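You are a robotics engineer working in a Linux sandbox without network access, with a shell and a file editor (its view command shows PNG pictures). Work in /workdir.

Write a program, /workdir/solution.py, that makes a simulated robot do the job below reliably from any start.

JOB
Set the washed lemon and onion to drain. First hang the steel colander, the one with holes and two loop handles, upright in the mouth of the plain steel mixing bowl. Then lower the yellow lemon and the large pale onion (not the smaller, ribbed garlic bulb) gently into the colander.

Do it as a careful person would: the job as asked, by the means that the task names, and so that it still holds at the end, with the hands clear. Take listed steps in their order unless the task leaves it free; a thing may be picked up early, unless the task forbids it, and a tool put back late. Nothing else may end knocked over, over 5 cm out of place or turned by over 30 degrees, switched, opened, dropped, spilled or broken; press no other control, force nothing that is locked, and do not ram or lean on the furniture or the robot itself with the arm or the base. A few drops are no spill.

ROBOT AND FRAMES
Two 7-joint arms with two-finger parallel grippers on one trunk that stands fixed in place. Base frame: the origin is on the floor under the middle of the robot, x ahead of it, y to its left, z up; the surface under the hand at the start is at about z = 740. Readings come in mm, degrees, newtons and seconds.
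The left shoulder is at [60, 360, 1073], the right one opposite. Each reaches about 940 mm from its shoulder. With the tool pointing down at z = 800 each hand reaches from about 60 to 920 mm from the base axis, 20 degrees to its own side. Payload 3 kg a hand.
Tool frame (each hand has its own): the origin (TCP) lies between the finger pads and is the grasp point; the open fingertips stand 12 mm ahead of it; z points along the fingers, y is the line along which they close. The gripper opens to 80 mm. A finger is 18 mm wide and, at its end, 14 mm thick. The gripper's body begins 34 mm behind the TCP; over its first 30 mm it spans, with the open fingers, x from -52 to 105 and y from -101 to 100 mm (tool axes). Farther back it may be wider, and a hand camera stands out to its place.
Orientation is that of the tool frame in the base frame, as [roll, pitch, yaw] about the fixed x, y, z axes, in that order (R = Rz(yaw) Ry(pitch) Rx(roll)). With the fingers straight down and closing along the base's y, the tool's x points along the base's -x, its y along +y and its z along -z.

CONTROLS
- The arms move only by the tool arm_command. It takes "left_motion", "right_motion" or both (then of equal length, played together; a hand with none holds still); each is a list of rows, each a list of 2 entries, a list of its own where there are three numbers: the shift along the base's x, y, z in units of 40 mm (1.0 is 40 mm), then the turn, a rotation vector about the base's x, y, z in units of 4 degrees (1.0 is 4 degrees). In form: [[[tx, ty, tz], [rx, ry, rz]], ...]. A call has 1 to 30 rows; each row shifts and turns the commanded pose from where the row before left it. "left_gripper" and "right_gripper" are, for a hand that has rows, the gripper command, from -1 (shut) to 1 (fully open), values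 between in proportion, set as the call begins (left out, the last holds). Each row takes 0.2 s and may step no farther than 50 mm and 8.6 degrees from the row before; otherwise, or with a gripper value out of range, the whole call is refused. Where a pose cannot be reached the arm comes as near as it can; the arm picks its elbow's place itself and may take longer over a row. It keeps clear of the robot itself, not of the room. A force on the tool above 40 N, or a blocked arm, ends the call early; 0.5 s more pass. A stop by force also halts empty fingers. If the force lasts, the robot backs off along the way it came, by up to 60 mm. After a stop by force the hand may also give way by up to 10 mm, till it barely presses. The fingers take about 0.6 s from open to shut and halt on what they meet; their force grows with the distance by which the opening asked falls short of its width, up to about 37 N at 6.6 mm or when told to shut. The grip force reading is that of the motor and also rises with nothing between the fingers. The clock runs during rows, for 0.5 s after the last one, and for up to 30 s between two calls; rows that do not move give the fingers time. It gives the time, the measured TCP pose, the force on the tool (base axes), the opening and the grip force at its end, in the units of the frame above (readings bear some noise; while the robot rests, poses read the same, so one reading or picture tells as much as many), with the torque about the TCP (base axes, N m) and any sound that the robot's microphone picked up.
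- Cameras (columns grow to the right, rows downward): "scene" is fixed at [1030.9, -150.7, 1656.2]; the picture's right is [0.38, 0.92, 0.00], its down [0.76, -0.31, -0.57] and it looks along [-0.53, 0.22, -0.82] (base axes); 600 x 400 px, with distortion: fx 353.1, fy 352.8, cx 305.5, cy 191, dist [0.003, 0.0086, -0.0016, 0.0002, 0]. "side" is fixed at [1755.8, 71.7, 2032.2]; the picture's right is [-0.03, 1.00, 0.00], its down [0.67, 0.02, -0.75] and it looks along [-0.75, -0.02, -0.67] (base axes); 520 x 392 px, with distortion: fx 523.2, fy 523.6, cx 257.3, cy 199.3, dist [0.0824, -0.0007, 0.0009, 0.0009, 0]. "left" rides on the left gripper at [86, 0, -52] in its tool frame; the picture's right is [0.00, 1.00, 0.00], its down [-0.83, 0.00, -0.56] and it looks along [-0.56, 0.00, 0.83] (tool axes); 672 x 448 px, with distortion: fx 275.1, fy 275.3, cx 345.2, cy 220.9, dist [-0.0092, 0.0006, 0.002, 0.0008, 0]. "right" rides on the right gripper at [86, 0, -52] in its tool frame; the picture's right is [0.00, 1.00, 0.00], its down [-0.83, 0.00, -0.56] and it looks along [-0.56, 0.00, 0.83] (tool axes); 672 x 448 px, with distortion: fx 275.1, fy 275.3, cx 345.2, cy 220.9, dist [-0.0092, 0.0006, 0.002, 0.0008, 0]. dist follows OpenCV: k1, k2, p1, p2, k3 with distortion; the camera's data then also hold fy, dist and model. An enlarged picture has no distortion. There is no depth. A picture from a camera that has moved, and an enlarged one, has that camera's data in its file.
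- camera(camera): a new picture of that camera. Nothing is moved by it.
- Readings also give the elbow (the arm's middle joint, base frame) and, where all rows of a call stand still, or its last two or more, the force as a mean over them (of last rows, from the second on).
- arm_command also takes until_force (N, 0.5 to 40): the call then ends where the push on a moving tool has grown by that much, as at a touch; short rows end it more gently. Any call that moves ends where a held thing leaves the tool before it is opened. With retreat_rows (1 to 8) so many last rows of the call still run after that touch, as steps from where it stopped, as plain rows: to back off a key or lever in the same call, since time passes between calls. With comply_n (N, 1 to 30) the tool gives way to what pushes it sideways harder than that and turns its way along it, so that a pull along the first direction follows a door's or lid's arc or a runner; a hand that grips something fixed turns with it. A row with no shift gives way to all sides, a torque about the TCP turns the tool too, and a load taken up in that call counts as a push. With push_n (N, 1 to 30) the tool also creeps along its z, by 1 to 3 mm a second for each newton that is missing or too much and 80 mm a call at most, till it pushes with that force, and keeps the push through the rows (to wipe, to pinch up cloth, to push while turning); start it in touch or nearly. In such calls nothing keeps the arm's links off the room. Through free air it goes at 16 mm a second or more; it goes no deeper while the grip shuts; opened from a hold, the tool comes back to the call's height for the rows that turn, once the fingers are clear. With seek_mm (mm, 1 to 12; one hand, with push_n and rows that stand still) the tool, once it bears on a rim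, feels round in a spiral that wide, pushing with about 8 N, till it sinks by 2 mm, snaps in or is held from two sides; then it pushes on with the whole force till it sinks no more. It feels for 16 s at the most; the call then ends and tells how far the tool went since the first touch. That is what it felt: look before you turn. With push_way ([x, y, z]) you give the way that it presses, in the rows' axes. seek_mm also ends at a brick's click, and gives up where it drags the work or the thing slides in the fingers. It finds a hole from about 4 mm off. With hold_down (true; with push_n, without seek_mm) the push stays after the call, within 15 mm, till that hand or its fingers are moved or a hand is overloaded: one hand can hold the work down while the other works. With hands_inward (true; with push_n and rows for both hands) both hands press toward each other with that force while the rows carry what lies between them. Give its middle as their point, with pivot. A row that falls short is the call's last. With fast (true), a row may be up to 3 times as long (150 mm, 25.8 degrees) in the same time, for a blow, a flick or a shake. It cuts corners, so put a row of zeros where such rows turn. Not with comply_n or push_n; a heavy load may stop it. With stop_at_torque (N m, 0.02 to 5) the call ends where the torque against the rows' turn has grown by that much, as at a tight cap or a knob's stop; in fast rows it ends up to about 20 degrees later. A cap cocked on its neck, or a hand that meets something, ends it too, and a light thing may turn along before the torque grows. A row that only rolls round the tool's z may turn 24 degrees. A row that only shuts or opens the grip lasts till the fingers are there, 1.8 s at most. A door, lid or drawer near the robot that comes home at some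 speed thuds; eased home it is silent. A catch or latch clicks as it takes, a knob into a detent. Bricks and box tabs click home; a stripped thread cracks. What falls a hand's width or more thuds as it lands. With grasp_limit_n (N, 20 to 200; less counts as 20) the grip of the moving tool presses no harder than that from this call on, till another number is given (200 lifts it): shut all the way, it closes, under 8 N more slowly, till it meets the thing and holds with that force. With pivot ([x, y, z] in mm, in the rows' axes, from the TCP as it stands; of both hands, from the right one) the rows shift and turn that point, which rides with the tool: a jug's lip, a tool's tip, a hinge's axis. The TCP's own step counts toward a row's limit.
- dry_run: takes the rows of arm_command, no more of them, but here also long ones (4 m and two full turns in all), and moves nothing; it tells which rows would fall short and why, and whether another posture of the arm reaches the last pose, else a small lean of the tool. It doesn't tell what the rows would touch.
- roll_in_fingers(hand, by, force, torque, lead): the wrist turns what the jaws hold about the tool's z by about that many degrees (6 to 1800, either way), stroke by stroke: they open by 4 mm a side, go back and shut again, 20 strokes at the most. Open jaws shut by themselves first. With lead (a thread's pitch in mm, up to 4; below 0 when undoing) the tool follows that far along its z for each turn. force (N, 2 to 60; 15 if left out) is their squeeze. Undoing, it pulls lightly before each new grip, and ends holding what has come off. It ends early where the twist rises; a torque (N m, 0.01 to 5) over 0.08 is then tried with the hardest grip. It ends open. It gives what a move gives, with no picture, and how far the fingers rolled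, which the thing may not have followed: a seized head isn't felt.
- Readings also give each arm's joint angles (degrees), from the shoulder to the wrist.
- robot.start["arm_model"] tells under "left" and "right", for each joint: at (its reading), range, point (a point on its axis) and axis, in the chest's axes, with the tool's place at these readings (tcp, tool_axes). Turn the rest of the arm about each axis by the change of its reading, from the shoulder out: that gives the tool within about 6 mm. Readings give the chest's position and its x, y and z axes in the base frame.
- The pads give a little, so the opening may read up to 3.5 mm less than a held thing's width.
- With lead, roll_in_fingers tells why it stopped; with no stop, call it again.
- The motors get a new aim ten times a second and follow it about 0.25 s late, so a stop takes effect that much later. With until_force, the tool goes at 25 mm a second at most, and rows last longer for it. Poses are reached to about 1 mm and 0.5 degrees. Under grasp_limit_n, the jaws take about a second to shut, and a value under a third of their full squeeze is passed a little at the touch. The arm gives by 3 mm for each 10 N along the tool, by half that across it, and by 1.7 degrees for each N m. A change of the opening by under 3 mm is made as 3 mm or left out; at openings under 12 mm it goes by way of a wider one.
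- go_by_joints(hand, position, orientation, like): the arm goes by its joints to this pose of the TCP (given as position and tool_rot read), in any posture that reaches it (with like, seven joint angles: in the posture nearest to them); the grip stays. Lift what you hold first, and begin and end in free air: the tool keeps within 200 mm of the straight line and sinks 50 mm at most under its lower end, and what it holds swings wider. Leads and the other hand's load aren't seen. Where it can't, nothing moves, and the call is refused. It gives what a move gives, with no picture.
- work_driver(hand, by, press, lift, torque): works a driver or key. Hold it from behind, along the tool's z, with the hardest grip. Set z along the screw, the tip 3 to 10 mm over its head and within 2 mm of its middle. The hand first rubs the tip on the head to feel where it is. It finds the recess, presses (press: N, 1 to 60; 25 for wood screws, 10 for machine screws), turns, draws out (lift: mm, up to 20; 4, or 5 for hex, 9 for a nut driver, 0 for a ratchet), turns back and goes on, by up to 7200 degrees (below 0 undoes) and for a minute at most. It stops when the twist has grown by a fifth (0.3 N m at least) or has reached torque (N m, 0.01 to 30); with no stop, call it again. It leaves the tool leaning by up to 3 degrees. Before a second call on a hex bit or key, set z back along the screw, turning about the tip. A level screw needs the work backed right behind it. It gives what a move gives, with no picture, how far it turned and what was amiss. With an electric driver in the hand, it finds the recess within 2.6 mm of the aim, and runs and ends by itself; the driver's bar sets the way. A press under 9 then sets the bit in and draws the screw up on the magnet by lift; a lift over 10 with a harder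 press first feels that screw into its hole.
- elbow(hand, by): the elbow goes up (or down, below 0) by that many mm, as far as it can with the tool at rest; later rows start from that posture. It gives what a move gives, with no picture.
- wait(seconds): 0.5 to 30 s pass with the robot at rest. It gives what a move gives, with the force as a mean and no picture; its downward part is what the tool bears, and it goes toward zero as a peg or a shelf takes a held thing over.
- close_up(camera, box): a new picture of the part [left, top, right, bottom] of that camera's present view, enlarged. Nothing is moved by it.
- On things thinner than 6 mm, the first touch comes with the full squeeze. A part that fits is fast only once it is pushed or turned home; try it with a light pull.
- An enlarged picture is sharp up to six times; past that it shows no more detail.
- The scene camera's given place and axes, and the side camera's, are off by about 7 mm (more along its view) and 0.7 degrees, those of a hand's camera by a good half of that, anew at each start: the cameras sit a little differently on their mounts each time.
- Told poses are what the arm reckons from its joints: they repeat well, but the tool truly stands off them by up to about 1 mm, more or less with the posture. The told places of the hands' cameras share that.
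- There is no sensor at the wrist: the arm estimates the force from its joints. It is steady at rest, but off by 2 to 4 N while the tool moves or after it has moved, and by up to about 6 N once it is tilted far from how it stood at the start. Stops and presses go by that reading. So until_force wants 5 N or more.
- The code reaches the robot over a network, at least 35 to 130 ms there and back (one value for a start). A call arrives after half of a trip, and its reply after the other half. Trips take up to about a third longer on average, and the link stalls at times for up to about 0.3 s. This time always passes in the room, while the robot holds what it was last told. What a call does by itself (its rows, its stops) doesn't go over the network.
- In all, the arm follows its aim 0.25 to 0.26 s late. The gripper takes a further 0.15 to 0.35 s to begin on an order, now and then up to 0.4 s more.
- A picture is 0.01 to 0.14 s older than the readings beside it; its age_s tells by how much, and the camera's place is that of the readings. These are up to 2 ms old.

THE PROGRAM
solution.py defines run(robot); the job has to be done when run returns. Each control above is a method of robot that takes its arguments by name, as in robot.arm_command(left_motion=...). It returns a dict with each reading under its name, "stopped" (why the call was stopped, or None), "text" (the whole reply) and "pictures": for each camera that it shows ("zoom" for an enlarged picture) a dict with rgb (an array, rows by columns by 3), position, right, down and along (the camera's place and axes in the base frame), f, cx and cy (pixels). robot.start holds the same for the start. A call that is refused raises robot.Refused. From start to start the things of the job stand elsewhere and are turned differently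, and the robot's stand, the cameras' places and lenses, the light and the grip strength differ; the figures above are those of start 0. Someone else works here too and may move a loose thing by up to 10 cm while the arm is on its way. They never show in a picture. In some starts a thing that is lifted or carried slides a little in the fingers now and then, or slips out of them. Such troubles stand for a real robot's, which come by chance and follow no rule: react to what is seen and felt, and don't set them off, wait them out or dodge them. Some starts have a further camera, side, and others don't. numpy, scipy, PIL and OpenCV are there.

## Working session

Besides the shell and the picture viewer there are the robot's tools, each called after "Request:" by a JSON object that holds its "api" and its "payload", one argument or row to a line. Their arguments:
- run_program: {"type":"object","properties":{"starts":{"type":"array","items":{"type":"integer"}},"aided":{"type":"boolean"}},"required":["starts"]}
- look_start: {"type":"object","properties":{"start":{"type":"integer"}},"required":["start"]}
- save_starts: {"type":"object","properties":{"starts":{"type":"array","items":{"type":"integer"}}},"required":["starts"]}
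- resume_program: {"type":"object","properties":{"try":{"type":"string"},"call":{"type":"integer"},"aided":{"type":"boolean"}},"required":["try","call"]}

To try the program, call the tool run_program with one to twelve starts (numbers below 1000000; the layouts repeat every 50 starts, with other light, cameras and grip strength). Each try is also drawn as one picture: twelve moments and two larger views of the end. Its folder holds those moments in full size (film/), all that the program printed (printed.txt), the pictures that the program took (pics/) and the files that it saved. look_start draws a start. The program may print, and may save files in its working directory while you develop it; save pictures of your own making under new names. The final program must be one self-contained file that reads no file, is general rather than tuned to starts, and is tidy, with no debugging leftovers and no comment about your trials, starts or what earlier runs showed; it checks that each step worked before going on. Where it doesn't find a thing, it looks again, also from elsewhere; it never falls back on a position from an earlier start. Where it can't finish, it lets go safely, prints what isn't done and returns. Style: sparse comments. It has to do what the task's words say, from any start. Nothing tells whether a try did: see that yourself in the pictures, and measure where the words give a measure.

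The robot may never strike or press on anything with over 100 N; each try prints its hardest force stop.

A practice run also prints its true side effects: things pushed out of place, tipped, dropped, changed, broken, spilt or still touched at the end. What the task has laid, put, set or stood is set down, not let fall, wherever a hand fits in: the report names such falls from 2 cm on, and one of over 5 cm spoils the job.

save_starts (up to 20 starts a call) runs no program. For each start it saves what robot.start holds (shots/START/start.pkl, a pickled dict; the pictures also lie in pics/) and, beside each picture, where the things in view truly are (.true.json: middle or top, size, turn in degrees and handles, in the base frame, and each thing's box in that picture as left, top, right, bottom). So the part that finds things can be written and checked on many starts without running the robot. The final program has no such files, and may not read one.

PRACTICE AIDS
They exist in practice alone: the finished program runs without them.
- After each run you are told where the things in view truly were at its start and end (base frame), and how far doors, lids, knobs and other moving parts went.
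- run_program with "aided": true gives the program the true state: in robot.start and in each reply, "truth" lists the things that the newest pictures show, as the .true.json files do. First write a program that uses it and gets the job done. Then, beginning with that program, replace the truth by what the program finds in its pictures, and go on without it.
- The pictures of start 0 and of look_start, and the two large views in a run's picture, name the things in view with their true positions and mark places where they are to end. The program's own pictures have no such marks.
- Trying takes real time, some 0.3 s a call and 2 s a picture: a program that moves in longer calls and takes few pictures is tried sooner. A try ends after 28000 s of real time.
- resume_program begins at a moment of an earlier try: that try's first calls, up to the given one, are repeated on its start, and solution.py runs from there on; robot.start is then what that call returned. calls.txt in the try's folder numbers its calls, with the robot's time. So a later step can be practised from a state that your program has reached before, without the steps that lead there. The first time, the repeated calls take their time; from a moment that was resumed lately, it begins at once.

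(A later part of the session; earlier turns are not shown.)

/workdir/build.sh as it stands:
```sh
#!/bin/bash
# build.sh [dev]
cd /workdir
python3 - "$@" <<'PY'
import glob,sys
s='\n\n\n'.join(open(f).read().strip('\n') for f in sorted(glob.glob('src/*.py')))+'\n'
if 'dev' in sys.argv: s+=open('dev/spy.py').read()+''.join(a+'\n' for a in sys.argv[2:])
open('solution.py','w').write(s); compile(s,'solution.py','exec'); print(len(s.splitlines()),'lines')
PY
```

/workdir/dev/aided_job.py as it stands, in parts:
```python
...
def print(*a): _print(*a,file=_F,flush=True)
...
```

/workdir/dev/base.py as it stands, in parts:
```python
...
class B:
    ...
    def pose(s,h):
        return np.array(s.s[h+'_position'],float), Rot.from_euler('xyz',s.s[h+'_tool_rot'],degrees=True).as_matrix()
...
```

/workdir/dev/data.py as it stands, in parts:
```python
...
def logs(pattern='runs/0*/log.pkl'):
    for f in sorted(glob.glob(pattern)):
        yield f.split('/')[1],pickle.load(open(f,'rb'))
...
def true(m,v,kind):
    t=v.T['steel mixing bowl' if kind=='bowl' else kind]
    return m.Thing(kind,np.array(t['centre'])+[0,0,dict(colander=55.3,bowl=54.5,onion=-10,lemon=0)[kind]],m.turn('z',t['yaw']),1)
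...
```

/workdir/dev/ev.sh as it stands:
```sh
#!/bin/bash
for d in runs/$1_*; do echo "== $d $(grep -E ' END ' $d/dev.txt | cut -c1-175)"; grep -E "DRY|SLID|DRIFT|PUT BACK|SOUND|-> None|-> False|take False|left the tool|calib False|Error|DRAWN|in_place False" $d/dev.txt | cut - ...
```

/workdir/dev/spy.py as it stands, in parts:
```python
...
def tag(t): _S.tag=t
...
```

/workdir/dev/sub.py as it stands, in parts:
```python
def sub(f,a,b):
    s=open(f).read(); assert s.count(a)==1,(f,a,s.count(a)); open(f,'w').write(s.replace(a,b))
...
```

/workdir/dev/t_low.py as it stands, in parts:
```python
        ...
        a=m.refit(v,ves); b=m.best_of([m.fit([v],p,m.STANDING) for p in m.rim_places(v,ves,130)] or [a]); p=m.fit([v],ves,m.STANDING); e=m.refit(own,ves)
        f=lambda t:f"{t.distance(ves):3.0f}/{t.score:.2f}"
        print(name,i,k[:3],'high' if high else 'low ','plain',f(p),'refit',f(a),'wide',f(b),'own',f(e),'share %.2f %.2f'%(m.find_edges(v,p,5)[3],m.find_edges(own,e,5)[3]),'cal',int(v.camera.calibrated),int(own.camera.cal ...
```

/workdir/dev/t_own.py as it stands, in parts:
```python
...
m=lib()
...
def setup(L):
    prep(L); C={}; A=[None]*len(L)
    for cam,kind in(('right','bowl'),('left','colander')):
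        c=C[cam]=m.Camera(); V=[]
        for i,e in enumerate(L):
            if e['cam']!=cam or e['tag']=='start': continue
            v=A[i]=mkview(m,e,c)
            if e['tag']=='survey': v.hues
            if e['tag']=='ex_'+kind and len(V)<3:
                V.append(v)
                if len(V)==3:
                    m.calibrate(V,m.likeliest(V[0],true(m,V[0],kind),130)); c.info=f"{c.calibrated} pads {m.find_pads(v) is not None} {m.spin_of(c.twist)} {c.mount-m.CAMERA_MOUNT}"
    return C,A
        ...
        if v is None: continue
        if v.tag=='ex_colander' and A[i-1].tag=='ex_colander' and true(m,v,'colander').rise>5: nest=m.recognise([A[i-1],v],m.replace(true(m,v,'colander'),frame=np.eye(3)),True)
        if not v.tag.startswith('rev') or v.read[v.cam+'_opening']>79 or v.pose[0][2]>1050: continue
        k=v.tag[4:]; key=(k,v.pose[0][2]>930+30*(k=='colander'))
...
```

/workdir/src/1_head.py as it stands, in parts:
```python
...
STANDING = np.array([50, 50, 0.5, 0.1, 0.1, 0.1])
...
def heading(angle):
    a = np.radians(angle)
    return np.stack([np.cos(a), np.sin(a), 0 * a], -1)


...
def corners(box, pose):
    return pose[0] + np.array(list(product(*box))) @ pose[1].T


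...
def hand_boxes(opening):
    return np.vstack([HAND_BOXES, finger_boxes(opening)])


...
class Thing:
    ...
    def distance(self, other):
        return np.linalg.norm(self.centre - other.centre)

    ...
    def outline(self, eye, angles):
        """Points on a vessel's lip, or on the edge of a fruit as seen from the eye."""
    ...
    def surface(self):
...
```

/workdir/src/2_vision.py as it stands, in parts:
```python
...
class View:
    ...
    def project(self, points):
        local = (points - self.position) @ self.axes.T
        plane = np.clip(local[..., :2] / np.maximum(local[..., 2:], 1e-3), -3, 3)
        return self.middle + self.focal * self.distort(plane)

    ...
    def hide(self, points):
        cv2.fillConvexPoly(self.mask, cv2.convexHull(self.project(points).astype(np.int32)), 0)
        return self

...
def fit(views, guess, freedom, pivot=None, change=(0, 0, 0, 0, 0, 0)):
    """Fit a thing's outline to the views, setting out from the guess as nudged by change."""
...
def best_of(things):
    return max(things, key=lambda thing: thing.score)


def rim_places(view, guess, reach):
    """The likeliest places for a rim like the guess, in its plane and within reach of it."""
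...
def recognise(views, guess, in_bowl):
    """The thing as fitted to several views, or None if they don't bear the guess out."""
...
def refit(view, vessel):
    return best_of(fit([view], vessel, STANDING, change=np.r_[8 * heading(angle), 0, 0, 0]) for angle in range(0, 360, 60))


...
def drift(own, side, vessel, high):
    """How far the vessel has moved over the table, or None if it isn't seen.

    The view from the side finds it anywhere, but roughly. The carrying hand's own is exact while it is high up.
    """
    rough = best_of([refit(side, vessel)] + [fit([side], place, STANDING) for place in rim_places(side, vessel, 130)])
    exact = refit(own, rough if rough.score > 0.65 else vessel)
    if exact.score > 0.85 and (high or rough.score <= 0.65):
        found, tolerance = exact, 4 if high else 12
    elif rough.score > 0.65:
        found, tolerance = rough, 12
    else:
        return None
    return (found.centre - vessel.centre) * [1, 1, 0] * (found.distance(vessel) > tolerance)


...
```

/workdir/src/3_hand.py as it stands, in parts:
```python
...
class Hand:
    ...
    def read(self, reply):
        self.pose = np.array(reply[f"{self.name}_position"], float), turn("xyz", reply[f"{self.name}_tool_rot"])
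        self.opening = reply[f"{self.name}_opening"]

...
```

View /workdir/view/a.png

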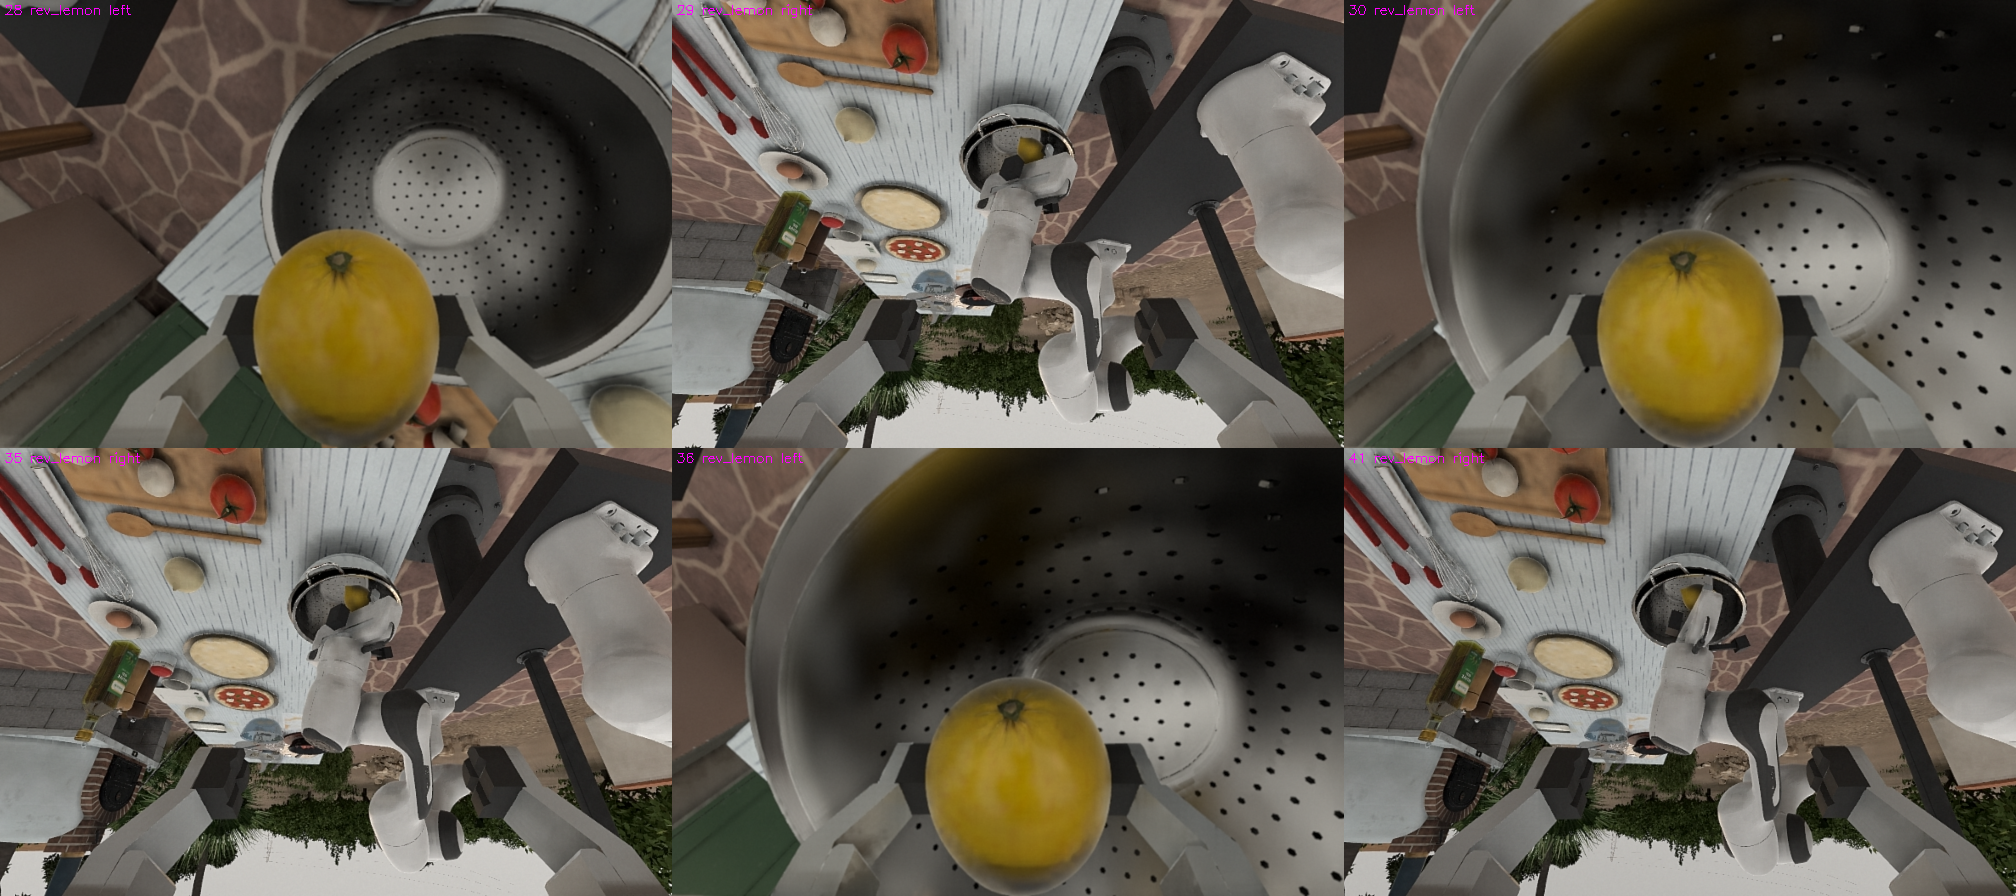

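```bash
cd /workdir && cat dev/sub.py && python3 - <<'EOF'
import sys; sys.path.insert(0,'dev')
from sub import *
sub(V,'''    rough = best_of([refit(side, vessel)] + [fit([side], place, STANDING) for place in rim_places(side, vessel, 130)])
''','''    rough = refit(side, vessel)
    elsewhere = [fit([side], place, STANDING) for place in rim_places(side, vessel, 130)]
    rough = best_of([rough] + [found for found in elsewhere if found.score > rough.score + 0.15])
''')
EOF
./build.sh dev
cat > dev/t_drift.py <<'EOF'
import sys; sys.path.insert(0,'dev')
from t_own import *
rng=np.random.default_rng(1)
for name,L in logs(sys.argv[1]):
    C,A=setup(L); nest=None
    for i,v in enumerate(A):
        if v is None: continue
        if v.tag=='ex_colander' and A[i-1].tag=='ex_colander' and true(m,v,'colander').rise>5:
            nest=m.recognise([A[i-1],v],m.replace(true(m,v,'colander'),frame=np.eye(3)),True); n0=true(m,v,'colander').centre
        if not v.tag.startswith('rev') or v.pose[0][2]<1050 or i+1>=len(A): continue
        own=A[i+1]; k=v.tag[4:]
        if own is None or own.cam==v.cam: continue
        high=own.pose[0][2]>930+30*(k=='colander')
        if k!='colander' and nest is None: continue
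        for box in np.vstack([m.hand_boxes(own.read[own.cam+'_opening']),[m.WRIST_BOX]]): v.hide(m.corners(box,own.pose))
        load=true(m,own,k); ves=true(m,own,'bowl') if k=='colander' else m.replace(nest,centre=nest.centre+(true(m,own,'colander').centre-n0)*[1,1,0])
        v.hide(load.surface()); own.hide(load.surface()); out=[]
        for d in (0,20,30,50,100):
            s=d*m.heading(rng.uniform(0,360)); r=m.drift(own,v,m.replace(ves,centre=ves.centre-s),high)
            out.append(f"{d}:"+('None' if r is None else 'same' if not r.any() else f"{np.linalg.norm(r-s):.0f}"))
        print(name[4:],k[:3],'H' if high else 'L',*out,flush=True)
EOF
python3 dev/t_drift.py 'runs/025*/log.pkl' | paste - - 
```

```text
def sub(f,a,b):
    s=open(f).read(); assert s.count(a)==1,(f,a,s.count(a)); open(f,'w').write(s.replace(a,b))
H='src/1_head.py';V='src/2_vision.py';D='src/3_hand.py';P='src/4_plan.py';J='src/5_job.py'
1208 lines
start62 col L 0:same 20:4 30:4 50:4 100:4	start62 lem H 0:same 20:0 30:0 50:4 100:6
start62 lem L 0:same 20:2 30:1 50:1 100:3	start62 oni L 0:same 20:2 30:2 50:2 100:2
start63 col L 0:same 20:3 30:5 50:3 100:3	start63 lem L 0:same 20:23 30:23 50:26 100:28
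start63 lem H 0:same 20:1 30:1 50:1 100:6	start63 lem L 0:same 20:1 30:23 50:23 100:29
start63 lem H 0:same 20:1 30:1 50:2 100:2	start63 lem L 0:same 20:1 30:1 50:3 100:1
start63 oni L 0:same 20:2 30:2 50:2 100:5	start64 col L 0:same 20:4 30:3 50:4 100:4
start64 lem L 0:same 20:2 30:1 50:1 100:6	start64 oni L 0:same 20:2 30:1 50:3 100:9
start65 col L 0:same 20:4 30:4 50:4 100:4	start65 lem H 0:same 20:1 30:0 50:2 100:2
start65 lem L 0:same 20:2 30:2 50:2 100:4	start65 lem H 0:same 20:1 30:0 50:0 100:6
start65 lem L 0:same 20:2 30:2 50:3 100:40	start65 oni L 0:same 20:2 30:2 50:1 100:7
start66 col L 0:same 20:3 30:3 50:4 100:4	start66 lem L 0:same 20:1 30:1 50:0 100:3
start66 oni L 0:same 20:0 30:0 50:2 100:2	start67 col L 0:same 20:4 30:4 50:4 100:3
start67 lem L 0:same 20:1 30:1 50:1 100:6	start67 oni L 0:same 20:1 30:1 50:1 100:5
start68 col L 0:same 20:5 30:10 50:4 100:10	start68 lem L 0:same 20:4 30:3 50:4 100:8
start68 oni L 0:same 20:3 30:3 50:3 100:10	start69 col L 0:same 20:2 30:1 50:1 100:1
start69 lem L 0:same 20:2 30:2 50:4 100:5	start69 oni L 0:same 20:2 30:2 50:2 100:7
start70 col L 0:same 20:1 30:1 50:1 100:1	start70 lem L 0:same 20:2 30:1 50:2 100:5
start70 oni L 0:same 20:3 30:3 50:3 100:7	start71 col L 0:same 20:4 30:4 50:4 100:4
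start71 lem L 0:same 20:1 30:1 50:5 100:8	start71 oni L 0:same 20:2 30:2 50:4 100:None
start72 col L 0:same 20:3 30:3 50:3 100:3	start72 lem L 0:same 20:0 30:0 50:3 100:6
start72 oni L 0:same 20:1 30:1 50:3 100:2	start73 col L 0:same 20:3 30:3 50:3 100:3
start73 lem L 0:same 20:2 30:4 50:2 100:7	start73 oni L 0:same 20:2 30:2 50:3 100:7
```

Request:
{"api": "run_program", "payload": {
  "starts": [74,75,76,77,78,79,113,100,101,102,103,104],
  "aided": true
}}

```text
start 74: the program ran to its end; ended at 237 s after 129 calls; force stops 0; side effects: none; picture: runs/026_start74/film.png
truly, at the start (base frame, mm): colander middle [430.0, 146.0, 796.0], turned 90.0 degrees; mixing bowl top [433.0, -229.0, 744.0], turned 170.0 degrees; lemon middle [682.0, -263.0, 768.0], turned 79.0 degrees; onion middle [816.0, -243.0, 779.0], turned -27.0 degrees; steel mixing bowl middle [433.0, -229.0, 795.0], turned 170.0 degrees; piece of mozzarella middle [720.0, 309.0, 754.0], turned 71.0 degrees; piece of mozzarella middle [673.0, 359.0, 754.0], turned 114.0 degrees; basil leaf middle [704.0, 341.0, 752.0], turned 140.0 degrees; plain pizza base middle [740.0, 70.0, 750.0], turned 80.0 degrees; pizza pan middle [740.0, 70.0, 747.0], turned 0.0 degrees; tomato middle [632.0, -474.0, 788.0]; piece of mozzarella middle [734.0, 377.0, 754.0], turned 160.0 degrees
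truly, at the end (base frame, mm): colander middle [432.0, -229.0, 808.0], turned 90.0 degrees; mixing bowl top [433.0, -229.0, 744.0], turned 170.0 degrees; lemon middle [405.0, -206.0, 797.0], turned 44.0 degrees; onion middle [451.0, -247.0, 812.0], turned -31.0 degrees; steel mixing bowl middle [433.0, -229.0, 795.0], turned 170.0 degrees; tomato middle [632.0, -474.0, 788.0]; tomato middle [638.0, -570.0, 788.0]
truly, parts that move: dial turns from 0 (shut) to 355 (open) degrees: 0 at the start, 0 to 0 on the way, 0 at the end
The colander hangs in the bowl, with the lemon and the onion in it.

start 75: the program ran to its end; ended at 252 s after 140 calls; force stops 0; side effects: none; picture: runs/026_start75/film.png
truly, at the start (base frame, mm): colander middle [478.0, 34.0, 796.0], turned 168.0 degrees; mixing bowl top [484.0, -257.0, 744.0], turned 164.0 degrees; lemon middle [707.0, -131.0, 768.0], turned -111.0 degrees; onion middle [862.0, -203.0, 779.0], turned 150.0 degrees; steel mixing bowl middle [484.0, -257.0, 795.0], turned 164.0 degrees; tomato middle [682.0, -424.0, 788.0]; tomato middle [688.0, -520.0, 788.0]; mushroom middle [787.0, -434.0, 782.0], turned 37.0 degrees; cherry tomato middle [800.0, -470.0, 776.0], turned 30.0 degrees; wooden spoon middle [790.0, -326.0, 747.0], turned 0.0 degrees; wooden board middle [790.0, -475.0, 751.0], turned 0.0 degrees; mushroom middle [788.0, -550.0, 781.0], turned 38.0 degrees
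truly, at the end (base frame, mm): colander middle [484.0, -257.0, 808.0], turned 169.0 degrees; mixing bowl top [484.0, -257.0, 744.0], turned 163.0 degrees; lemon middle [447.0, -271.0, 800.0], turned -90.0 degrees; onion middle [501.0, -233.0, 812.0], turned -174.0 degrees; steel mixing bowl middle [484.0, -257.0, 795.0], turned 163.0 degrees
The colander hangs in the bowl, with the lemon and the onion in it.

start 76: the program ran to its end; ended at 238 s after 132 calls; force stops 0; side effects: none; picture: runs/026_start76/film.png
truly, at the start (base frame, mm): colander middle [491.0, 65.0, 796.0], turned 180.0 degrees; mixing bowl top [459.0, -186.0, 744.0], turned -95.0 degrees; lemon middle [873.0, -142.0, 768.0], turned -68.0 degrees; onion middle [860.0, -287.0, 779.0], turned -7.0 degrees; steel mixing bowl middle [459.0, -186.0, 795.0], turned -95.0 degrees; tomato middle [682.0, -474.0, 788.0]; piece of mozzarella middle [723.0, 359.0, 754.0], turned 114.0 degrees; piece of mozzarella middle [770.0, 309.0, 754.0], turned 71.0 degrees; basil leaf middle [754.0, 341.0, 752.0], turned 140.0 degrees
truly, at the end (base frame, mm): colander middle [458.0, -186.0, 808.0], turned 170.0 degrees; mixing bowl top [459.0, -186.0, 744.0], turned -94.0 degrees; lemon middle [463.0, -215.0, 798.0], turned -47.0 degrees; onion middle [447.0, -157.0, 815.0], turned -6.0 degrees; steel mixing bowl middle [459.0, -186.0, 795.0], turned -94.0 degrees
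truly, parts that move: dial turns from 0 (shut) to 355 (open) degrees: 0 at the start, 0 to 0 on the way, 0 at the end
The colander hangs in the bowl, with the lemon and the onion in it.

start 77: the program ran to its end; ended at 254 s after 142 calls; force stops 0; side effects: none; picture: runs/026_start77/film.png
truly, at the start (base frame, mm): colander middle [471.0, 121.0, 796.0], turned 83.0 degrees; mixing bowl top [478.0, -245.0, 744.0], turned -177.0 degrees; lemon middle [676.0, -196.0, 768.0], turned -141.0 degrees; onion middle [881.0, -261.0, 779.0], turned 82.0 degrees; steel mixing bowl middle [478.0, -245.0, 795.0], turned -177.0 degrees; piece of mozzarella middle [723.0, 359.0, 754.0], turned 114.0 degrees; piece of mozzarella middle [770.0, 309.0, 754.0], turned 71.0 degrees; basil leaf middle [754.0, 341.0, 752.0], turned 140.0 degrees; piece of mozzarella middle [784.0, 377.0, 754.0], turned 160.0 degrees; piece of mozzarella middle [744.0, 425.0, 754.0], turned 167.0 degrees; margherita pizza middle [790.0, 375.0, 750.0], turned 40.0 degrees; basil leaf middle [814.0, 355.0, 752.0], turned 50.0 degrees; pizza pan middle [790.0, 375.0, 747.0], turned 0.0 degrees; piece of mozzarella middle [838.0, 329.0, 754.0], turned 54.0 degrees; tomato middle [682.0, -474.0, 788.0]; basil leaf middle [816.0, 405.0, 752.0], turned 130.0 degrees
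truly, at the end (base frame, mm): colander middle [478.0, -245.0, 808.0], turned 80.0 degrees; lemon middle [448.0, -221.0, 800.0], turned -147.0 degrees; onion middle [485.0, -272.0, 810.0], turned 125.0 degrees; steel mixing bowl middle [478.0, -245.0, 795.0], turned -177.0 degrees
truly, parts that move: dial turns from 0 (shut) to 355 (open) degrees: 0 at the start, 0 to 0 on the way, 0 at the end
The colander hangs in the bowl, with the lemon and the onion in it.

start 78: the program ran to its end; ended at 260 s after 141 calls; force stops 0; side effects: none; picture: runs/026_start78/film.png
truly, at the start (base frame, mm): colander middle [451.0, 161.0, 796.0], turned 88.0 degrees; mixing bowl top [463.0, -129.0, 744.0], turned -10.0 degrees; lemon middle [716.0, -160.0, 768.0], turned 128.0 degrees; onion middle [585.0, -359.0, 779.0], turned 103.0 degrees; steel mixing bowl middle [463.0, -129.0, 795.0], turned -10.0 degrees; piece of mozzarella middle [723.0, 359.0, 754.0], turned 114.0 degrees; piece of mozzarella middle [770.0, 309.0, 754.0], turned 71.0 degrees; basil leaf middle [754.0, 341.0, 752.0], turned 140.0 degrees; piece of mozzarella middle [744.0, 425.0, 754.0], turned 167.0 degrees; piece of mozzarella middle [784.0, 377.0, 754.0], turned 160.0 degrees; margherita pizza middle [790.0, 375.0, 750.0], turned 40.0 degrees; basil leaf middle [814.0, 355.0, 752.0], turned 50.0 degrees; pizza pan middle [790.0, 375.0, 747.0], turned 0.0 degrees; piece of mozzarella middle [838.0, 329.0, 754.0], turned 54.0 degrees; basil leaf middle [816.0, 405.0, 752.0], turned 130.0 degrees; piece of mozzarella middle [809.0, 441.0, 754.0], turned 3.0 degrees
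truly, at the end (base frame, mm): colander middle [463.0, -129.0, 808.0], turned 90.0 degrees; lemon middle [436.0, -152.0, 797.0], turned 119.0 degrees; onion middle [471.0, -110.0, 814.0], turned -105.0 degrees
truly, parts that move: dial turns from 0 (shut) to 355 (open) degrees: 0 at the start, 0 to 0 on the way, 0 at the end
The colander hangs in the bowl, with the lemon and the onion in it.

start 79: the program ran to its end; ended at 227 s after 127 calls; force stops 0; side effects: none; picture: runs/026_start79/film.png
truly, at the start (base frame, mm): colander middle [470.0, 150.0, 796.0], turned 90.0 degrees; mixing bowl top [454.0, -246.0, 744.0], turned -98.0 degrees; lemon middle [807.0, -247.0, 768.0], turned 65.0 degrees; onion middle [650.0, -259.0, 779.0], turned -153.0 degrees; steel mixing bowl middle [454.0, -246.0, 795.0], turned -98.0 degrees; lid middle [1040.0, 50.0, 1021.0], turned -80.0 degrees; plain pizza base middle [740.0, 70.0, 750.0], turned 80.0 degrees; pizza pan middle [740.0, 70.0, 747.0], turned 0.0 degrees; piece of mozzarella middle [720.0, 309.0, 754.0], turned 71.0 degrees; basil leaf middle [704.0, 341.0, 752.0], turned 140.0 degrees; tomato middle [632.0, -474.0, 788.0]; piece of mozzarella middle [673.0, 359.0, 754.0], turned 114.0 degrees; piece of mozzarella middle [788.0, 329.0, 754.0], turned 54.0 degrees; basil leaf middle [764.0, 355.0, 752.0], turned 50.0 degrees; piece of mozzarella middle [734.0, 377.0, 754.0], turned 160.0 degrees; margherita pizza middle [740.0, 375.0, 750.0], turned 40.0 degrees
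truly, at the end (base frame, mm): colander middle [453.0, -246.0, 808.0], turned 90.0 degrees; mixing bowl top [454.0, -246.0, 744.0], turned -98.0 degrees; lemon middle [423.0, -231.0, 797.0], turned 41.0 degrees; onion middle [479.0, -269.0, 813.0], turned -102.0 degrees; steel mixing bowl middle [454.0, -246.0, 795.0], turned -98.0 degrees; tomato middle [632.0, -474.0, 788.0]; tomato middle [638.0, -570.0, 788.0]
The colander hangs in the bowl, with the lemon and the onion in it.

start 113: the program ran to its end; ended at 242 s after 144 calls; force stops 0; side effects: none; picture: runs/026_start113/film.png
truly, at the start (base frame, mm): colander middle [520.0, 250.0, 796.0], turned 90.0 degrees; mixing bowl top [481.0, -215.0, 744.0], turned -77.0 degrees; lemon middle [556.0, 6.0, 768.0], turned 103.0 degrees; onion middle [816.0, -188.0, 779.0], turned 50.0 degrees; steel mixing bowl middle [481.0, -215.0, 795.0], turned -77.0 degrees; tomato middle [682.0, -374.0, 788.0]; wooden spoon middle [790.0, -276.0, 747.0], turned 0.0 degrees; mushroom middle [787.0, -384.0, 782.0], turned 37.0 degrees; tomato middle [688.0, -470.0, 788.0]; cherry tomato middle [800.0, -420.0, 776.0], turned 30.0 degrees
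truly, at the end (base frame, mm): colander middle [481.0, -215.0, 808.0], turned 120.0 degrees; mixing bowl top [481.0, -215.0, 744.0], turned -77.0 degrees; lemon middle [464.0, -238.0, 798.0], turned -169.0 degrees; onion middle [499.0, -188.0, 815.0], turned -32.0 degrees; steel mixing bowl middle [481.0, -215.0, 795.0], turned -77.0 degrees
The colander hangs in the bowl, with the lemon and the onion in it.

start 100: the program ran to its end; ended at 220 s after 126 calls; force stops 0; side effects: none; picture: runs/026_start100/film.png
truly, at the start (base frame, mm): colander middle [470.0, 200.0, 796.0], turned 90.0 degrees; mixing bowl top [417.0, -159.0, 744.0], turned 7.0 degrees; lemon middle [727.0, -210.0, 768.0], turned 179.0 degrees; onion middle [832.0, -179.0, 779.0], turned -157.0 degrees; steel mixing bowl middle [417.0, -159.0, 795.0], turned 7.0 degrees; piece of mozzarella middle [673.0, 409.0, 754.0], turned 114.0 degrees; piece of mozzarella middle [720.0, 359.0, 754.0], turned 71.0 degrees; basil leaf middle [704.0, 391.0, 752.0], turned 140.0 degrees; tomato middle [632.0, -424.0, 788.0]; piece of mozzarella middle [734.0, 427.0, 754.0], turned 160.0 degrees; piece of mozzarella middle [694.0, 475.0, 754.0], turned 167.0 degrees; margherita pizza middle [740.0, 425.0, 750.0], turned 40.0 degrees; basil leaf middle [764.0, 405.0, 752.0], turned 50.0 degrees; piece of mozzarella middle [788.0, 379.0, 754.0], turned 54.0 degrees; pizza pan middle [740.0, 425.0, 747.0], turned 0.0 degrees; basil leaf middle [766.0, 455.0, 752.0], turned 130.0 degrees
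truly, at the end (base frame, mm): colander middle [416.0, -159.0, 808.0], turned 90.0 degrees; mixing bowl top [416.0, -160.0, 744.0], turned 8.0 degrees; lemon middle [391.0, -132.0, 799.0], turned -159.0 degrees; onion middle [400.0, -187.0, 810.0], turned -95.0 degrees; tomato middle [632.0, -424.0, 788.0]; steel mixing bowl middle [416.0, -160.0, 795.0], turned 8.0 degrees; tomato middle [638.0, -520.0, 788.0]
The colander hangs in the bowl, with the lemon and the onion in it.

start 101: the program ran to its end; ended at 219 s after 129 calls; force stops 0; side effects: none; picture: runs/026_start101/film.png
truly, at the start (base frame, mm): colander middle [570.0, 200.0, 796.0], turned 90.0 degrees; mixing bowl top [522.0, -141.0, 744.0], turned 0.0 degrees; lemon middle [830.0, -80.0, 768.0], turned -3.0 degrees; onion middle [803.0, -180.0, 779.0], turned 126.0 degrees; steel mixing bowl middle [522.0, -141.0, 795.0], turned 0.0 degrees; piece of mozzarella middle [773.0, 409.0, 754.0], turned 114.0 degrees
truly, at the end (base frame, mm): colander middle [522.0, -141.0, 808.0], turned 110.0 degrees; mixing bowl top [522.0, -141.0, 744.0], turned 1.0 degrees; lemon middle [489.0, -148.0, 801.0], turned 13.0 degrees; onion middle [549.0, -104.0, 817.0], turned 121.0 degrees
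truly, parts that move: dial turns from 0 (shut) to 355 (open) degrees: 0 at the start, 0 to 0 on the way, 0 at the end
The colander hangs in the bowl, with the lemon and the onion in it.

start 102: the program ran to its end; ended at 231 s after 127 calls; force stops 0; side effects: none; picture: runs/026_start102/film.png
truly, at the start (base frame, mm): colander middle [470.0, 200.0, 796.0], turned 90.0 degrees; mixing bowl top [457.0, -225.0, 744.0], turned -174.0 degrees; lemon middle [771.0, -250.0, 768.0], turned -171.0 degrees; onion middle [644.0, -218.0, 779.0], turned 63.0 degrees; steel mixing bowl middle [457.0, -225.0, 795.0], turned -174.0 degrees; tomato middle [632.0, -424.0, 788.0]; wooden spoon middle [740.0, -326.0, 747.0], turned 0.0 degrees; piece of mozzarella middle [673.0, 409.0, 754.0], turned 114.0 degrees; mushroom middle [737.0, -434.0, 782.0], turned 37.0 degrees; piece of mozzarella middle [720.0, 359.0, 754.0], turned 71.0 degrees; basil leaf middle [704.0, 391.0, 752.0], turned 140.0 degrees; tomato middle [638.0, -520.0, 788.0]; piece of mozzarella middle [734.0, 427.0, 754.0], turned 160.0 degrees; cherry tomato middle [750.0, -470.0, 776.0], turned 30.0 degrees; piece of mozzarella middle [694.0, 475.0, 754.0], turned 167.0 degrees; margherita pizza middle [740.0, 425.0, 750.0], turned 40.0 degrees
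truly, at the end (base frame, mm): colander middle [457.0, -225.0, 808.0], turned 108.0 degrees; lemon middle [421.0, -212.0, 799.0], turned -130.0 degrees; onion middle [474.0, -255.0, 813.0], turned 178.0 degrees; steel mixing bowl middle [457.0, -225.0, 795.0], turned -173.0 degrees; tomato middle [632.0, -424.0, 788.0]; tomato middle [638.0, -520.0, 788.0]
The colander hangs in the bowl, with the lemon and the onion in it.

start 103: the program ran to its end; ended at 250 s after 138 calls; force stops 0; side effects: none; picture: runs/026_start103/film.png
truly, at the start (base frame, mm): colander middle [419.0, 234.0, 796.0], turned -95.0 degrees; mixing bowl top [455.0, -106.0, 744.0], turned -84.0 degrees; lemon middle [658.0, -108.0, 768.0], turned -92.0 degrees; onion middle [761.0, -212.0, 779.0], turned 98.0 degrees; steel mixing bowl middle [455.0, -106.0, 795.0], turned -84.0 degrees; tomato middle [632.0, -424.0, 788.0]; piece of mozzarella middle [720.0, 359.0, 754.0], turned 71.0 degrees; piece of mozzarella middle [673.0, 409.0, 754.0], turned 114.0 degrees; basil leaf middle [704.0, 391.0, 752.0], turned 140.0 degrees; wooden spoon middle [740.0, -326.0, 747.0], turned 0.0 degrees; plain pizza base middle [740.0, 120.0, 750.0], turned 80.0 degrees; piece of mozzarella middle [734.0, 427.0, 754.0], turned 160.0 degrees; pizza pan middle [740.0, 120.0, 747.0], turned 0.0 degrees; piece of mozzarella middle [788.0, 379.0, 754.0], turned 54.0 degrees; basil leaf middle [764.0, 405.0, 752.0], turned 50.0 degrees
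truly, at the end (base frame, mm): colander middle [455.0, -106.0, 808.0], turned -90.0 degrees; mixing bowl top [455.0, -106.0, 744.0], turned -84.0 degrees; lemon middle [419.0, -117.0, 798.0], turned -74.0 degrees; onion middle [469.0, -80.0, 811.0], turned 179.0 degrees; tomato middle [632.0, -424.0, 788.0]; tomato middle [638.0, -520.0, 788.0]
truly, parts that move: dial turns from 0 (shut) to 355 (open) degrees: 0 at the start, 0 to 0 on the way, 0 at the end
The colander hangs in the bowl, with the lemon and the onion in it.

start 104: the program ran to its end; ended at 221 s after 128 calls; force stops 0; side effects: none; picture: runs/026_start104/film.png
truly, at the start (base frame, mm): colander middle [520.0, 200.0, 796.0], turned 90.0 degrees; lemon middle [860.0, -184.0, 768.0], turned 62.0 degrees; onion middle [711.0, -179.0, 779.0], turned -111.0 degrees; steel mixing bowl middle [504.0, -224.0, 795.0], turned -99.0 degrees; tomato middle [682.0, -424.0, 788.0]; wooden spoon middle [790.0, -326.0, 747.0], turned 0.0 degrees; mushroom middle [787.0, -434.0, 782.0], turned 37.0 degrees; tomato middle [688.0, -520.0, 788.0]; cherry tomato middle [800.0, -470.0, 776.0], turned 30.0 degrees; plain pizza base middle [790.0, 120.0, 750.0], turned 80.0 degrees; pizza pan middle [790.0, 120.0, 747.0], turned 0.0 degrees
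truly, at the end (base frame, mm): colander middle [504.0, -224.0, 808.0], turned 130.0 degrees; mixing bowl top [504.0, -224.0, 744.0], turned -99.0 degrees; lemon middle [468.0, -216.0, 799.0], turned 71.0 degrees; onion middle [524.0, -251.0, 813.0], turned 158.0 degrees; steel mixing bowl middle [504.0, -224.0, 795.0], turned -99.0 degrees
truly, parts that move: dial turns from 0 (shut) to 355 (open) degrees: 0 at the start, 0 to 0 on the way, 0 at the end
The colander hangs in the bowl, with the lemon and the onion in it.
```

```bash
cd /workdir && bash dev/ev.sh 026 | cut -c1-220; python3 dev/t_gap.py 'runs/026*/log.pkl' | cut -c1-220; ./build.sh; python3 -m pyflakes solution.py 2>&1 | head; awk 'length>122{print FILENAME": "FNR": "length}' src/*.py; python3 - <<'EOF'
import re,ast
s=open('/workdir/solution.py').read()
t=ast.parse(s)
names=set()
for n in ast.walk(t):
    if isinstance(n,(ast.FunctionDef,ast.ClassDef)): names.add(n.name)
for n in t.body:
    if isinstance(n,ast.Assign): names|={x.id for x in n.targets if isinstance(x,ast.Name)}
    if isinstance(n,(ast.Import,ast.ImportFrom)): names|={(a.asname or a.name) for a in n.names}
print([n for n in names if len(re.findall(r'\b'+n+r'\b',s))<2])
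EOF
```

```text
== runs/026_start100  219.9 END 126 calls 41 pics col[416.0, -159.0, 808.0]t5 bow[416.0, -160.0, 795.0]t0 lem[391.0, -132.0, 799.0]t7 oni[400.0, -187.0, 810.0]t65
== runs/026_start101  218.9 END 129 calls 42 pics col[522.0, -141.0, 808.0]t3 bow[522.0, -141.0, 795.0]t0 lem[489.0, -148.0, 801.0]t33 oni[549.0, -104.0, 817.0]t40
== runs/026_start102  231.1 END 127 calls 41 pics col[457.0, -225.0, 808.0]t5 bow[457.0, -225.0, 795.0]t0 lem[421.0, -212.0, 799.0]t7 oni[474.0, -255.0, 813.0]t29
== runs/026_start103  249.9 END 138 calls 45 pics col[455.0, -106.0, 808.0]t5 bow[455.0, -106.0, 795.0]t0 lem[419.0, -117.0, 798.0]t4 oni[469.0, -80.0, 811.0]t6
  51.6   -> None
== runs/026_start104  221.4 END 128 calls 42 pics col[504.0, -224.0, 808.0]t4 bow[504.0, -224.0, 795.0]t0 lem[468.0, -216.0, 799.0]t26 oni[524.0, -251.0, 813.0]t37
== runs/026_start113  242.3 END 144 calls 47 pics col[481.0, -215.0, 808.0]t5 bow[481.0, -215.0, 795.0]t0 lem[464.0, -238.0, 798.0]t31 oni[499.0, -188.0, 815.0]t34
 136.9   DRIFT [ 13.  -14.1  -0. ] was colander [ 475.9 -217.5  862.1] s1.00 tilt4.8 yaw120 | err [-5.1 -2.5 -1.2] yaw-0 T5
 136.9   -> False
 142.4 in_place False 0.2s
 143.4   DRIFT [-13.7  16.2  -0. ] was colander [ 488.9 -231.6  862.1] s1.00 tilt4.8 yaw120 | err [  7.9 -16.6  -1.2] yaw-0 T5
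 143.4   -> False
== runs/026_start74  236.8 END 129 calls 42 pics col[432.0, -229.0, 808.0]t5 bow[433.0, -229.0, 795.0]t0 lem[405.0, -206.0, 797.0]t20 oni[451.0, -247.0, 812.0]t9
== runs/026_start75  251.6 END 140 calls 45 pics col[484.0, -257.0, 808.0]t4 bow[484.0, -257.0, 795.0]t0 lem[447.0, -271.0, 800.0]t14 oni[501.0, -233.0, 812.0]t5
  52.7   -> None
== runs/026_start76  238.3 END 132 calls 41 pics col[458.0, -186.0, 808.0]t5 bow[459.0, -186.0, 795.0]t0 lem[463.0, -215.0, 798.0]t40 oni[447.0, -157.0, 815.0]t31
== runs/026_start77  254.5 END 142 calls 45 pics col[478.0, -245.0, 808.0]t4 bow[478.0, -245.0, 795.0]t0 lem[448.0, -221.0, 800.0]t8 oni[485.0, -272.0, 810.0]t6
  55.7   -> None
== runs/026_start78  260.0 END 141 calls 45 pics col[463.0, -129.0, 808.0]t5 bow[463.0, -129.0, 795.0]t0 lem[436.0, -152.0, 797.0]t23 oni[471.0, -110.0, 814.0]t59
  57.4   -> None
== runs/026_start79  227.1 END 127 calls 41 pics col[453.0, -246.0, 808.0]t4 bow[454.0, -246.0, 795.0]t0 lem[423.0, -231.0, 797.0]t20 oni[479.0, -269.0, 813.0]t23
026_start100 lemon fingers-wall [ 5.7 12.8 15.8 12.  26.9 38.2] body [ 2.5  3.  33.1 40.7  3.3] lemon  fall 5.0
026_start100 onion fingers-wall [ 4.7 10.4 12.5 17.9 32.7 35.5] body [ 6.5  3.4 35.6 43.3 18.4] lemon 14.8 fall 7.0
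026_start101 lemon fingers-wall [ 5.5 12.1 14.7 15.4 30.4 38. ] body [ 4.   3.  34.4 45.3  7.2] lemon  fall 10.0
026_start101 onion fingers-wall [ 6.1  7.4  6.2  8.6 10.1  9.1] body [ 1.5 10.5 20.  15.8 45. ] lemon 29.5 fall 13.0
026_start102 lemon fingers-wall [ 4.2 11.5 14.6 11.1 25.9 37.1] body [ 1.   3.5 31.6 39.3  4.3] lemon  fall 5.0
026_start102 onion fingers-wall [ 5.3  8.6  8.6 28.5 35.6 36.6] body [ 1.9  4.3 27.6 52.3  5.4] lemon 14.2 fall 9.0
026_start103 lemon fingers-wall [ 5.8 12.9 16.  14.1 28.7 39.8] body [ 4.6  3.4 34.1 42.9  7.8] lemon  fall 7.0
026_start103 onion fingers-wall [24.8 33.5 34.9  6.1 10.6 11.7] body [ 5.5  2.8 36.5 49.8 16.5] lemon 15.0 fall 14.0
026_start104 lemon fingers-wall [ 3.6 10.6 13.5 12.2 27.  38.1] body [ 2.3  5.3 29.5 37.   4.2] lemon  fall 8.0
026_start104 onion fingers-wall [29.1 35.6 36.1  5.6  8.5  8.2] body [ 1.3  3.9 26.1 25.   8.4] lemon 18.9 fall 7.0
026_start113 lemon fingers-wall [10.9 25.8 37.   7.1 14.5 17.7] body [ 2.6  0.6 35.3 41.9  1.8] lemon  fall 6.0
026_start113 onion fingers-wall [ 5.9  7.8  6.6 28.  32.5 32.4] body [ 1.7  2.3 23.9 21.1 17.8] lemon 8.9 fall 14.0
026_start74 lemon fingers-wall [ 6.3 13.4 16.4 13.2 28.1 38. ] body [ 2.2  2.4 34.6 43.7  5.8] lemon  fall 8.0
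026_start74 onion fingers-wall [24.3 32.  33.8  5.2  9.7 10.8] body [ 0.5  2.7 35.6 49.8 22.9] lemon 1.1 fall 15.0
026_start75 lemon fingers-wall [ 6.4 13.4 16.3 13.7 28.4 39.5] body [ 2.9  2.9 32.  39.1 10.1] lemon  fall 9.0
026_start75 onion fingers-wall [25.4 35.  36.4  6.4 10.7 11.5] body [ 2.   4.6 35.6 46.9 17.5] lemon 12.7 fall 12.0
026_start76 lemon fingers-wall [ 5.9 12.4 14.9 15.5 30.8 37.6] body [ 3.2  1.9 31.8 47.6  2.4] lemon  fall 10.0
026_start76 onion fingers-wall [27.9 32.2 31.9  5.2  6.7  5.4] body [ 0.7  2.6 21.3 17.9 21.1] lemon 10.1 fall 13.0
026_start77 lemon fingers-wall [ 5.6 12.6 15.4 12.9 27.8 39. ] body [ 4.   4.  31.8 38.7  2.8] lemon  fall 7.0
026_start77 onion fingers-wall [ 7.5 12.  12.9 24.6 34.4 35.7] body [ 2.8  3.6 36.8 46.7 17.2] lemon 2.9 fall 8.0
026_start78 lemon fingers-wall [ 3.  10.  12.6 11.6 26.1 37.1] body [ 1.7  4.4 27.9 34.6  6.8] lemon  fall 11.0
026_start78 onion fingers-wall [17.8 32.9 35.6  6.  11.6 13.1] body [ 0.1  2.9 33.1 39.7 20.9] lemon 1.1 fall 3.0
026_start79 lemon fingers-wall [ 4.7 11.8 14.7 12.1 27.1 38.6] body [ 2.2  3.2 32.1 43.2  0.8] lemon  fall 9.0
026_start79 onion fingers-wall [28.5 32.5 32.   7.4  8.9  7.6] body [ 2.   2.8 23.7 62.5  9.6] lemon 6.9 fall 16.0
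1109 lines
python3.13: No module named pyflakes
src/2_vision.py: 316: 123
src/5_job.py: 126: 128
['on_level', 'run']
```

```bash
cd /workdir && ./build.sh dev >/dev/null; grep -l on_level dev/*.py; python3 dev/t_low.py 'runs/026_start113/log.pkl'; cat > dev/t_low2.py <<'EOF'
import sys; sys.path.insert(0,'dev')
from t_own import *
for name,L in logs(sys.argv[1]):
    C,A=setup(L); nest=None
    for i,v in enumerate(A):
        if v is None: continue
        if v.tag=='ex_colander' and A[i-1].tag=='ex_colander' and true(m,v,'colander').rise>5:
            nest=m.recognise([A[i-1],v],m.replace(true(m,v,'colander'),frame=np.eye(3)),True); n0=true(m,v,'colander').centre
        if i!=int(sys.argv[2]): continue
        own=A[i+1]; k=v.tag[4:]
        for box in np.vstack([m.hand_boxes(own.read[own.cam+'_opening']),[m.WRIST_BOX]]): v.hide(m.corners(box,own.pose))
        load=true(m,own,k); ves=nest
        v.hide(load.surface()); own.hide(load.surface())
        F=[m.fit([v],ves,m.STANDING,change=np.r_[8*m.heading(a),0,0,0]) for a in range(0,360,60)]+[m.fit([v],p,m.STANDING) for p in m.rim_places(v,ves,130)]
        print([f"{t.distance(ves):3.0f}/{t.score:.2f}" for t in F])
        im=cv2.resize(v.rgb*(0.5+0.5*v.mask[...,None]),None,fx=6,fy=6,interpolation=cv2.INTER_CUBIC).clip(0,255).astype(np.uint8)
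        far=max(F,key=lambda t:t.score*(t.distance(ves)>12))
        for t,c in((ves,(0,255,0)),(far,(255,0,0))):
            for p in (v.project(t.outline(v.position,np.arange(0,360,4.0)))+0.5)*6: cv2.circle(im,tuple(p.astype(int)),2,c,-1)
        c=(v.project(ves.centre)*6).astype(int)
        cv2.imwrite('view/a.png',im[c[1]-400:c[1]+400,c[0]-450:c[0]+450,::-1])
EOF
grep -n -B1 -A1 DRIFT runs/026_start113/dev.txt | cut -c1-160
```

```text
026_start113 14 col low  plain   2/1.00 refit   0/1.00 wide   2/1.00 own   7/0.96 share 0.36 0.20 cal 1 1
026_start113 25 lem low  plain   2/0.72 refit  19/0.73 wide  19/0.73 own   0/0.97 share 0.51 0.24 cal 1 1
026_start113 28 lem high plain   2/0.85 refit   2/0.85 wide   2/0.85 own   0/0.81 share 0.80 0.49 cal 1 1
026_start113 31 lem low  plain   3/0.82 refit   3/0.82 wide   3/0.82 own   2/0.93 share 0.62 0.23 cal 1 1
026_start113 42 oni low  plain   1/1.00 refit   1/1.00 wide   1/1.00 own   4/0.83 share 0.29 0.20 cal 1 1
47- 132.5 review left [ 453.3 -234.6  838. ] 54.5 pic 25 load lemon [ 453.1 -234.8  837. ] s0.99 tilt15.6 yaw-27 | err [-2.9  1.2  1. ] yaw-2 T16
48: 136.9   DRIFT [ 13.  -14.1  -0. ] was colander [ 475.9 -217.5  862.1] s1.00 tilt4.8 yaw120 | err [-5.1 -2.5 -1.2] yaw-0 T5
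49- 136.9   -> False
--
52- 142.4 in_place False 0.2s
53: 143.4   DRIFT [-13.7  16.2  -0. ] was colander [ 488.9 -231.6  862.1] s1.00 tilt4.8 yaw120 | err [  7.9 -16.6  -1.2] yaw-0 T5
54- 143.4   -> False
```

```bash
cd /workdir && python3 dev/t_low2.py 'runs/026_start113/log.pkl' 25
```

```text
[' 19/0.71', '  2/0.72', '  2/0.72', '  2/0.72', '  1/0.72', ' 19/0.73', ' 19/0.70', '  2/0.72', ' 19/0.73', ' 65/0.14']
```

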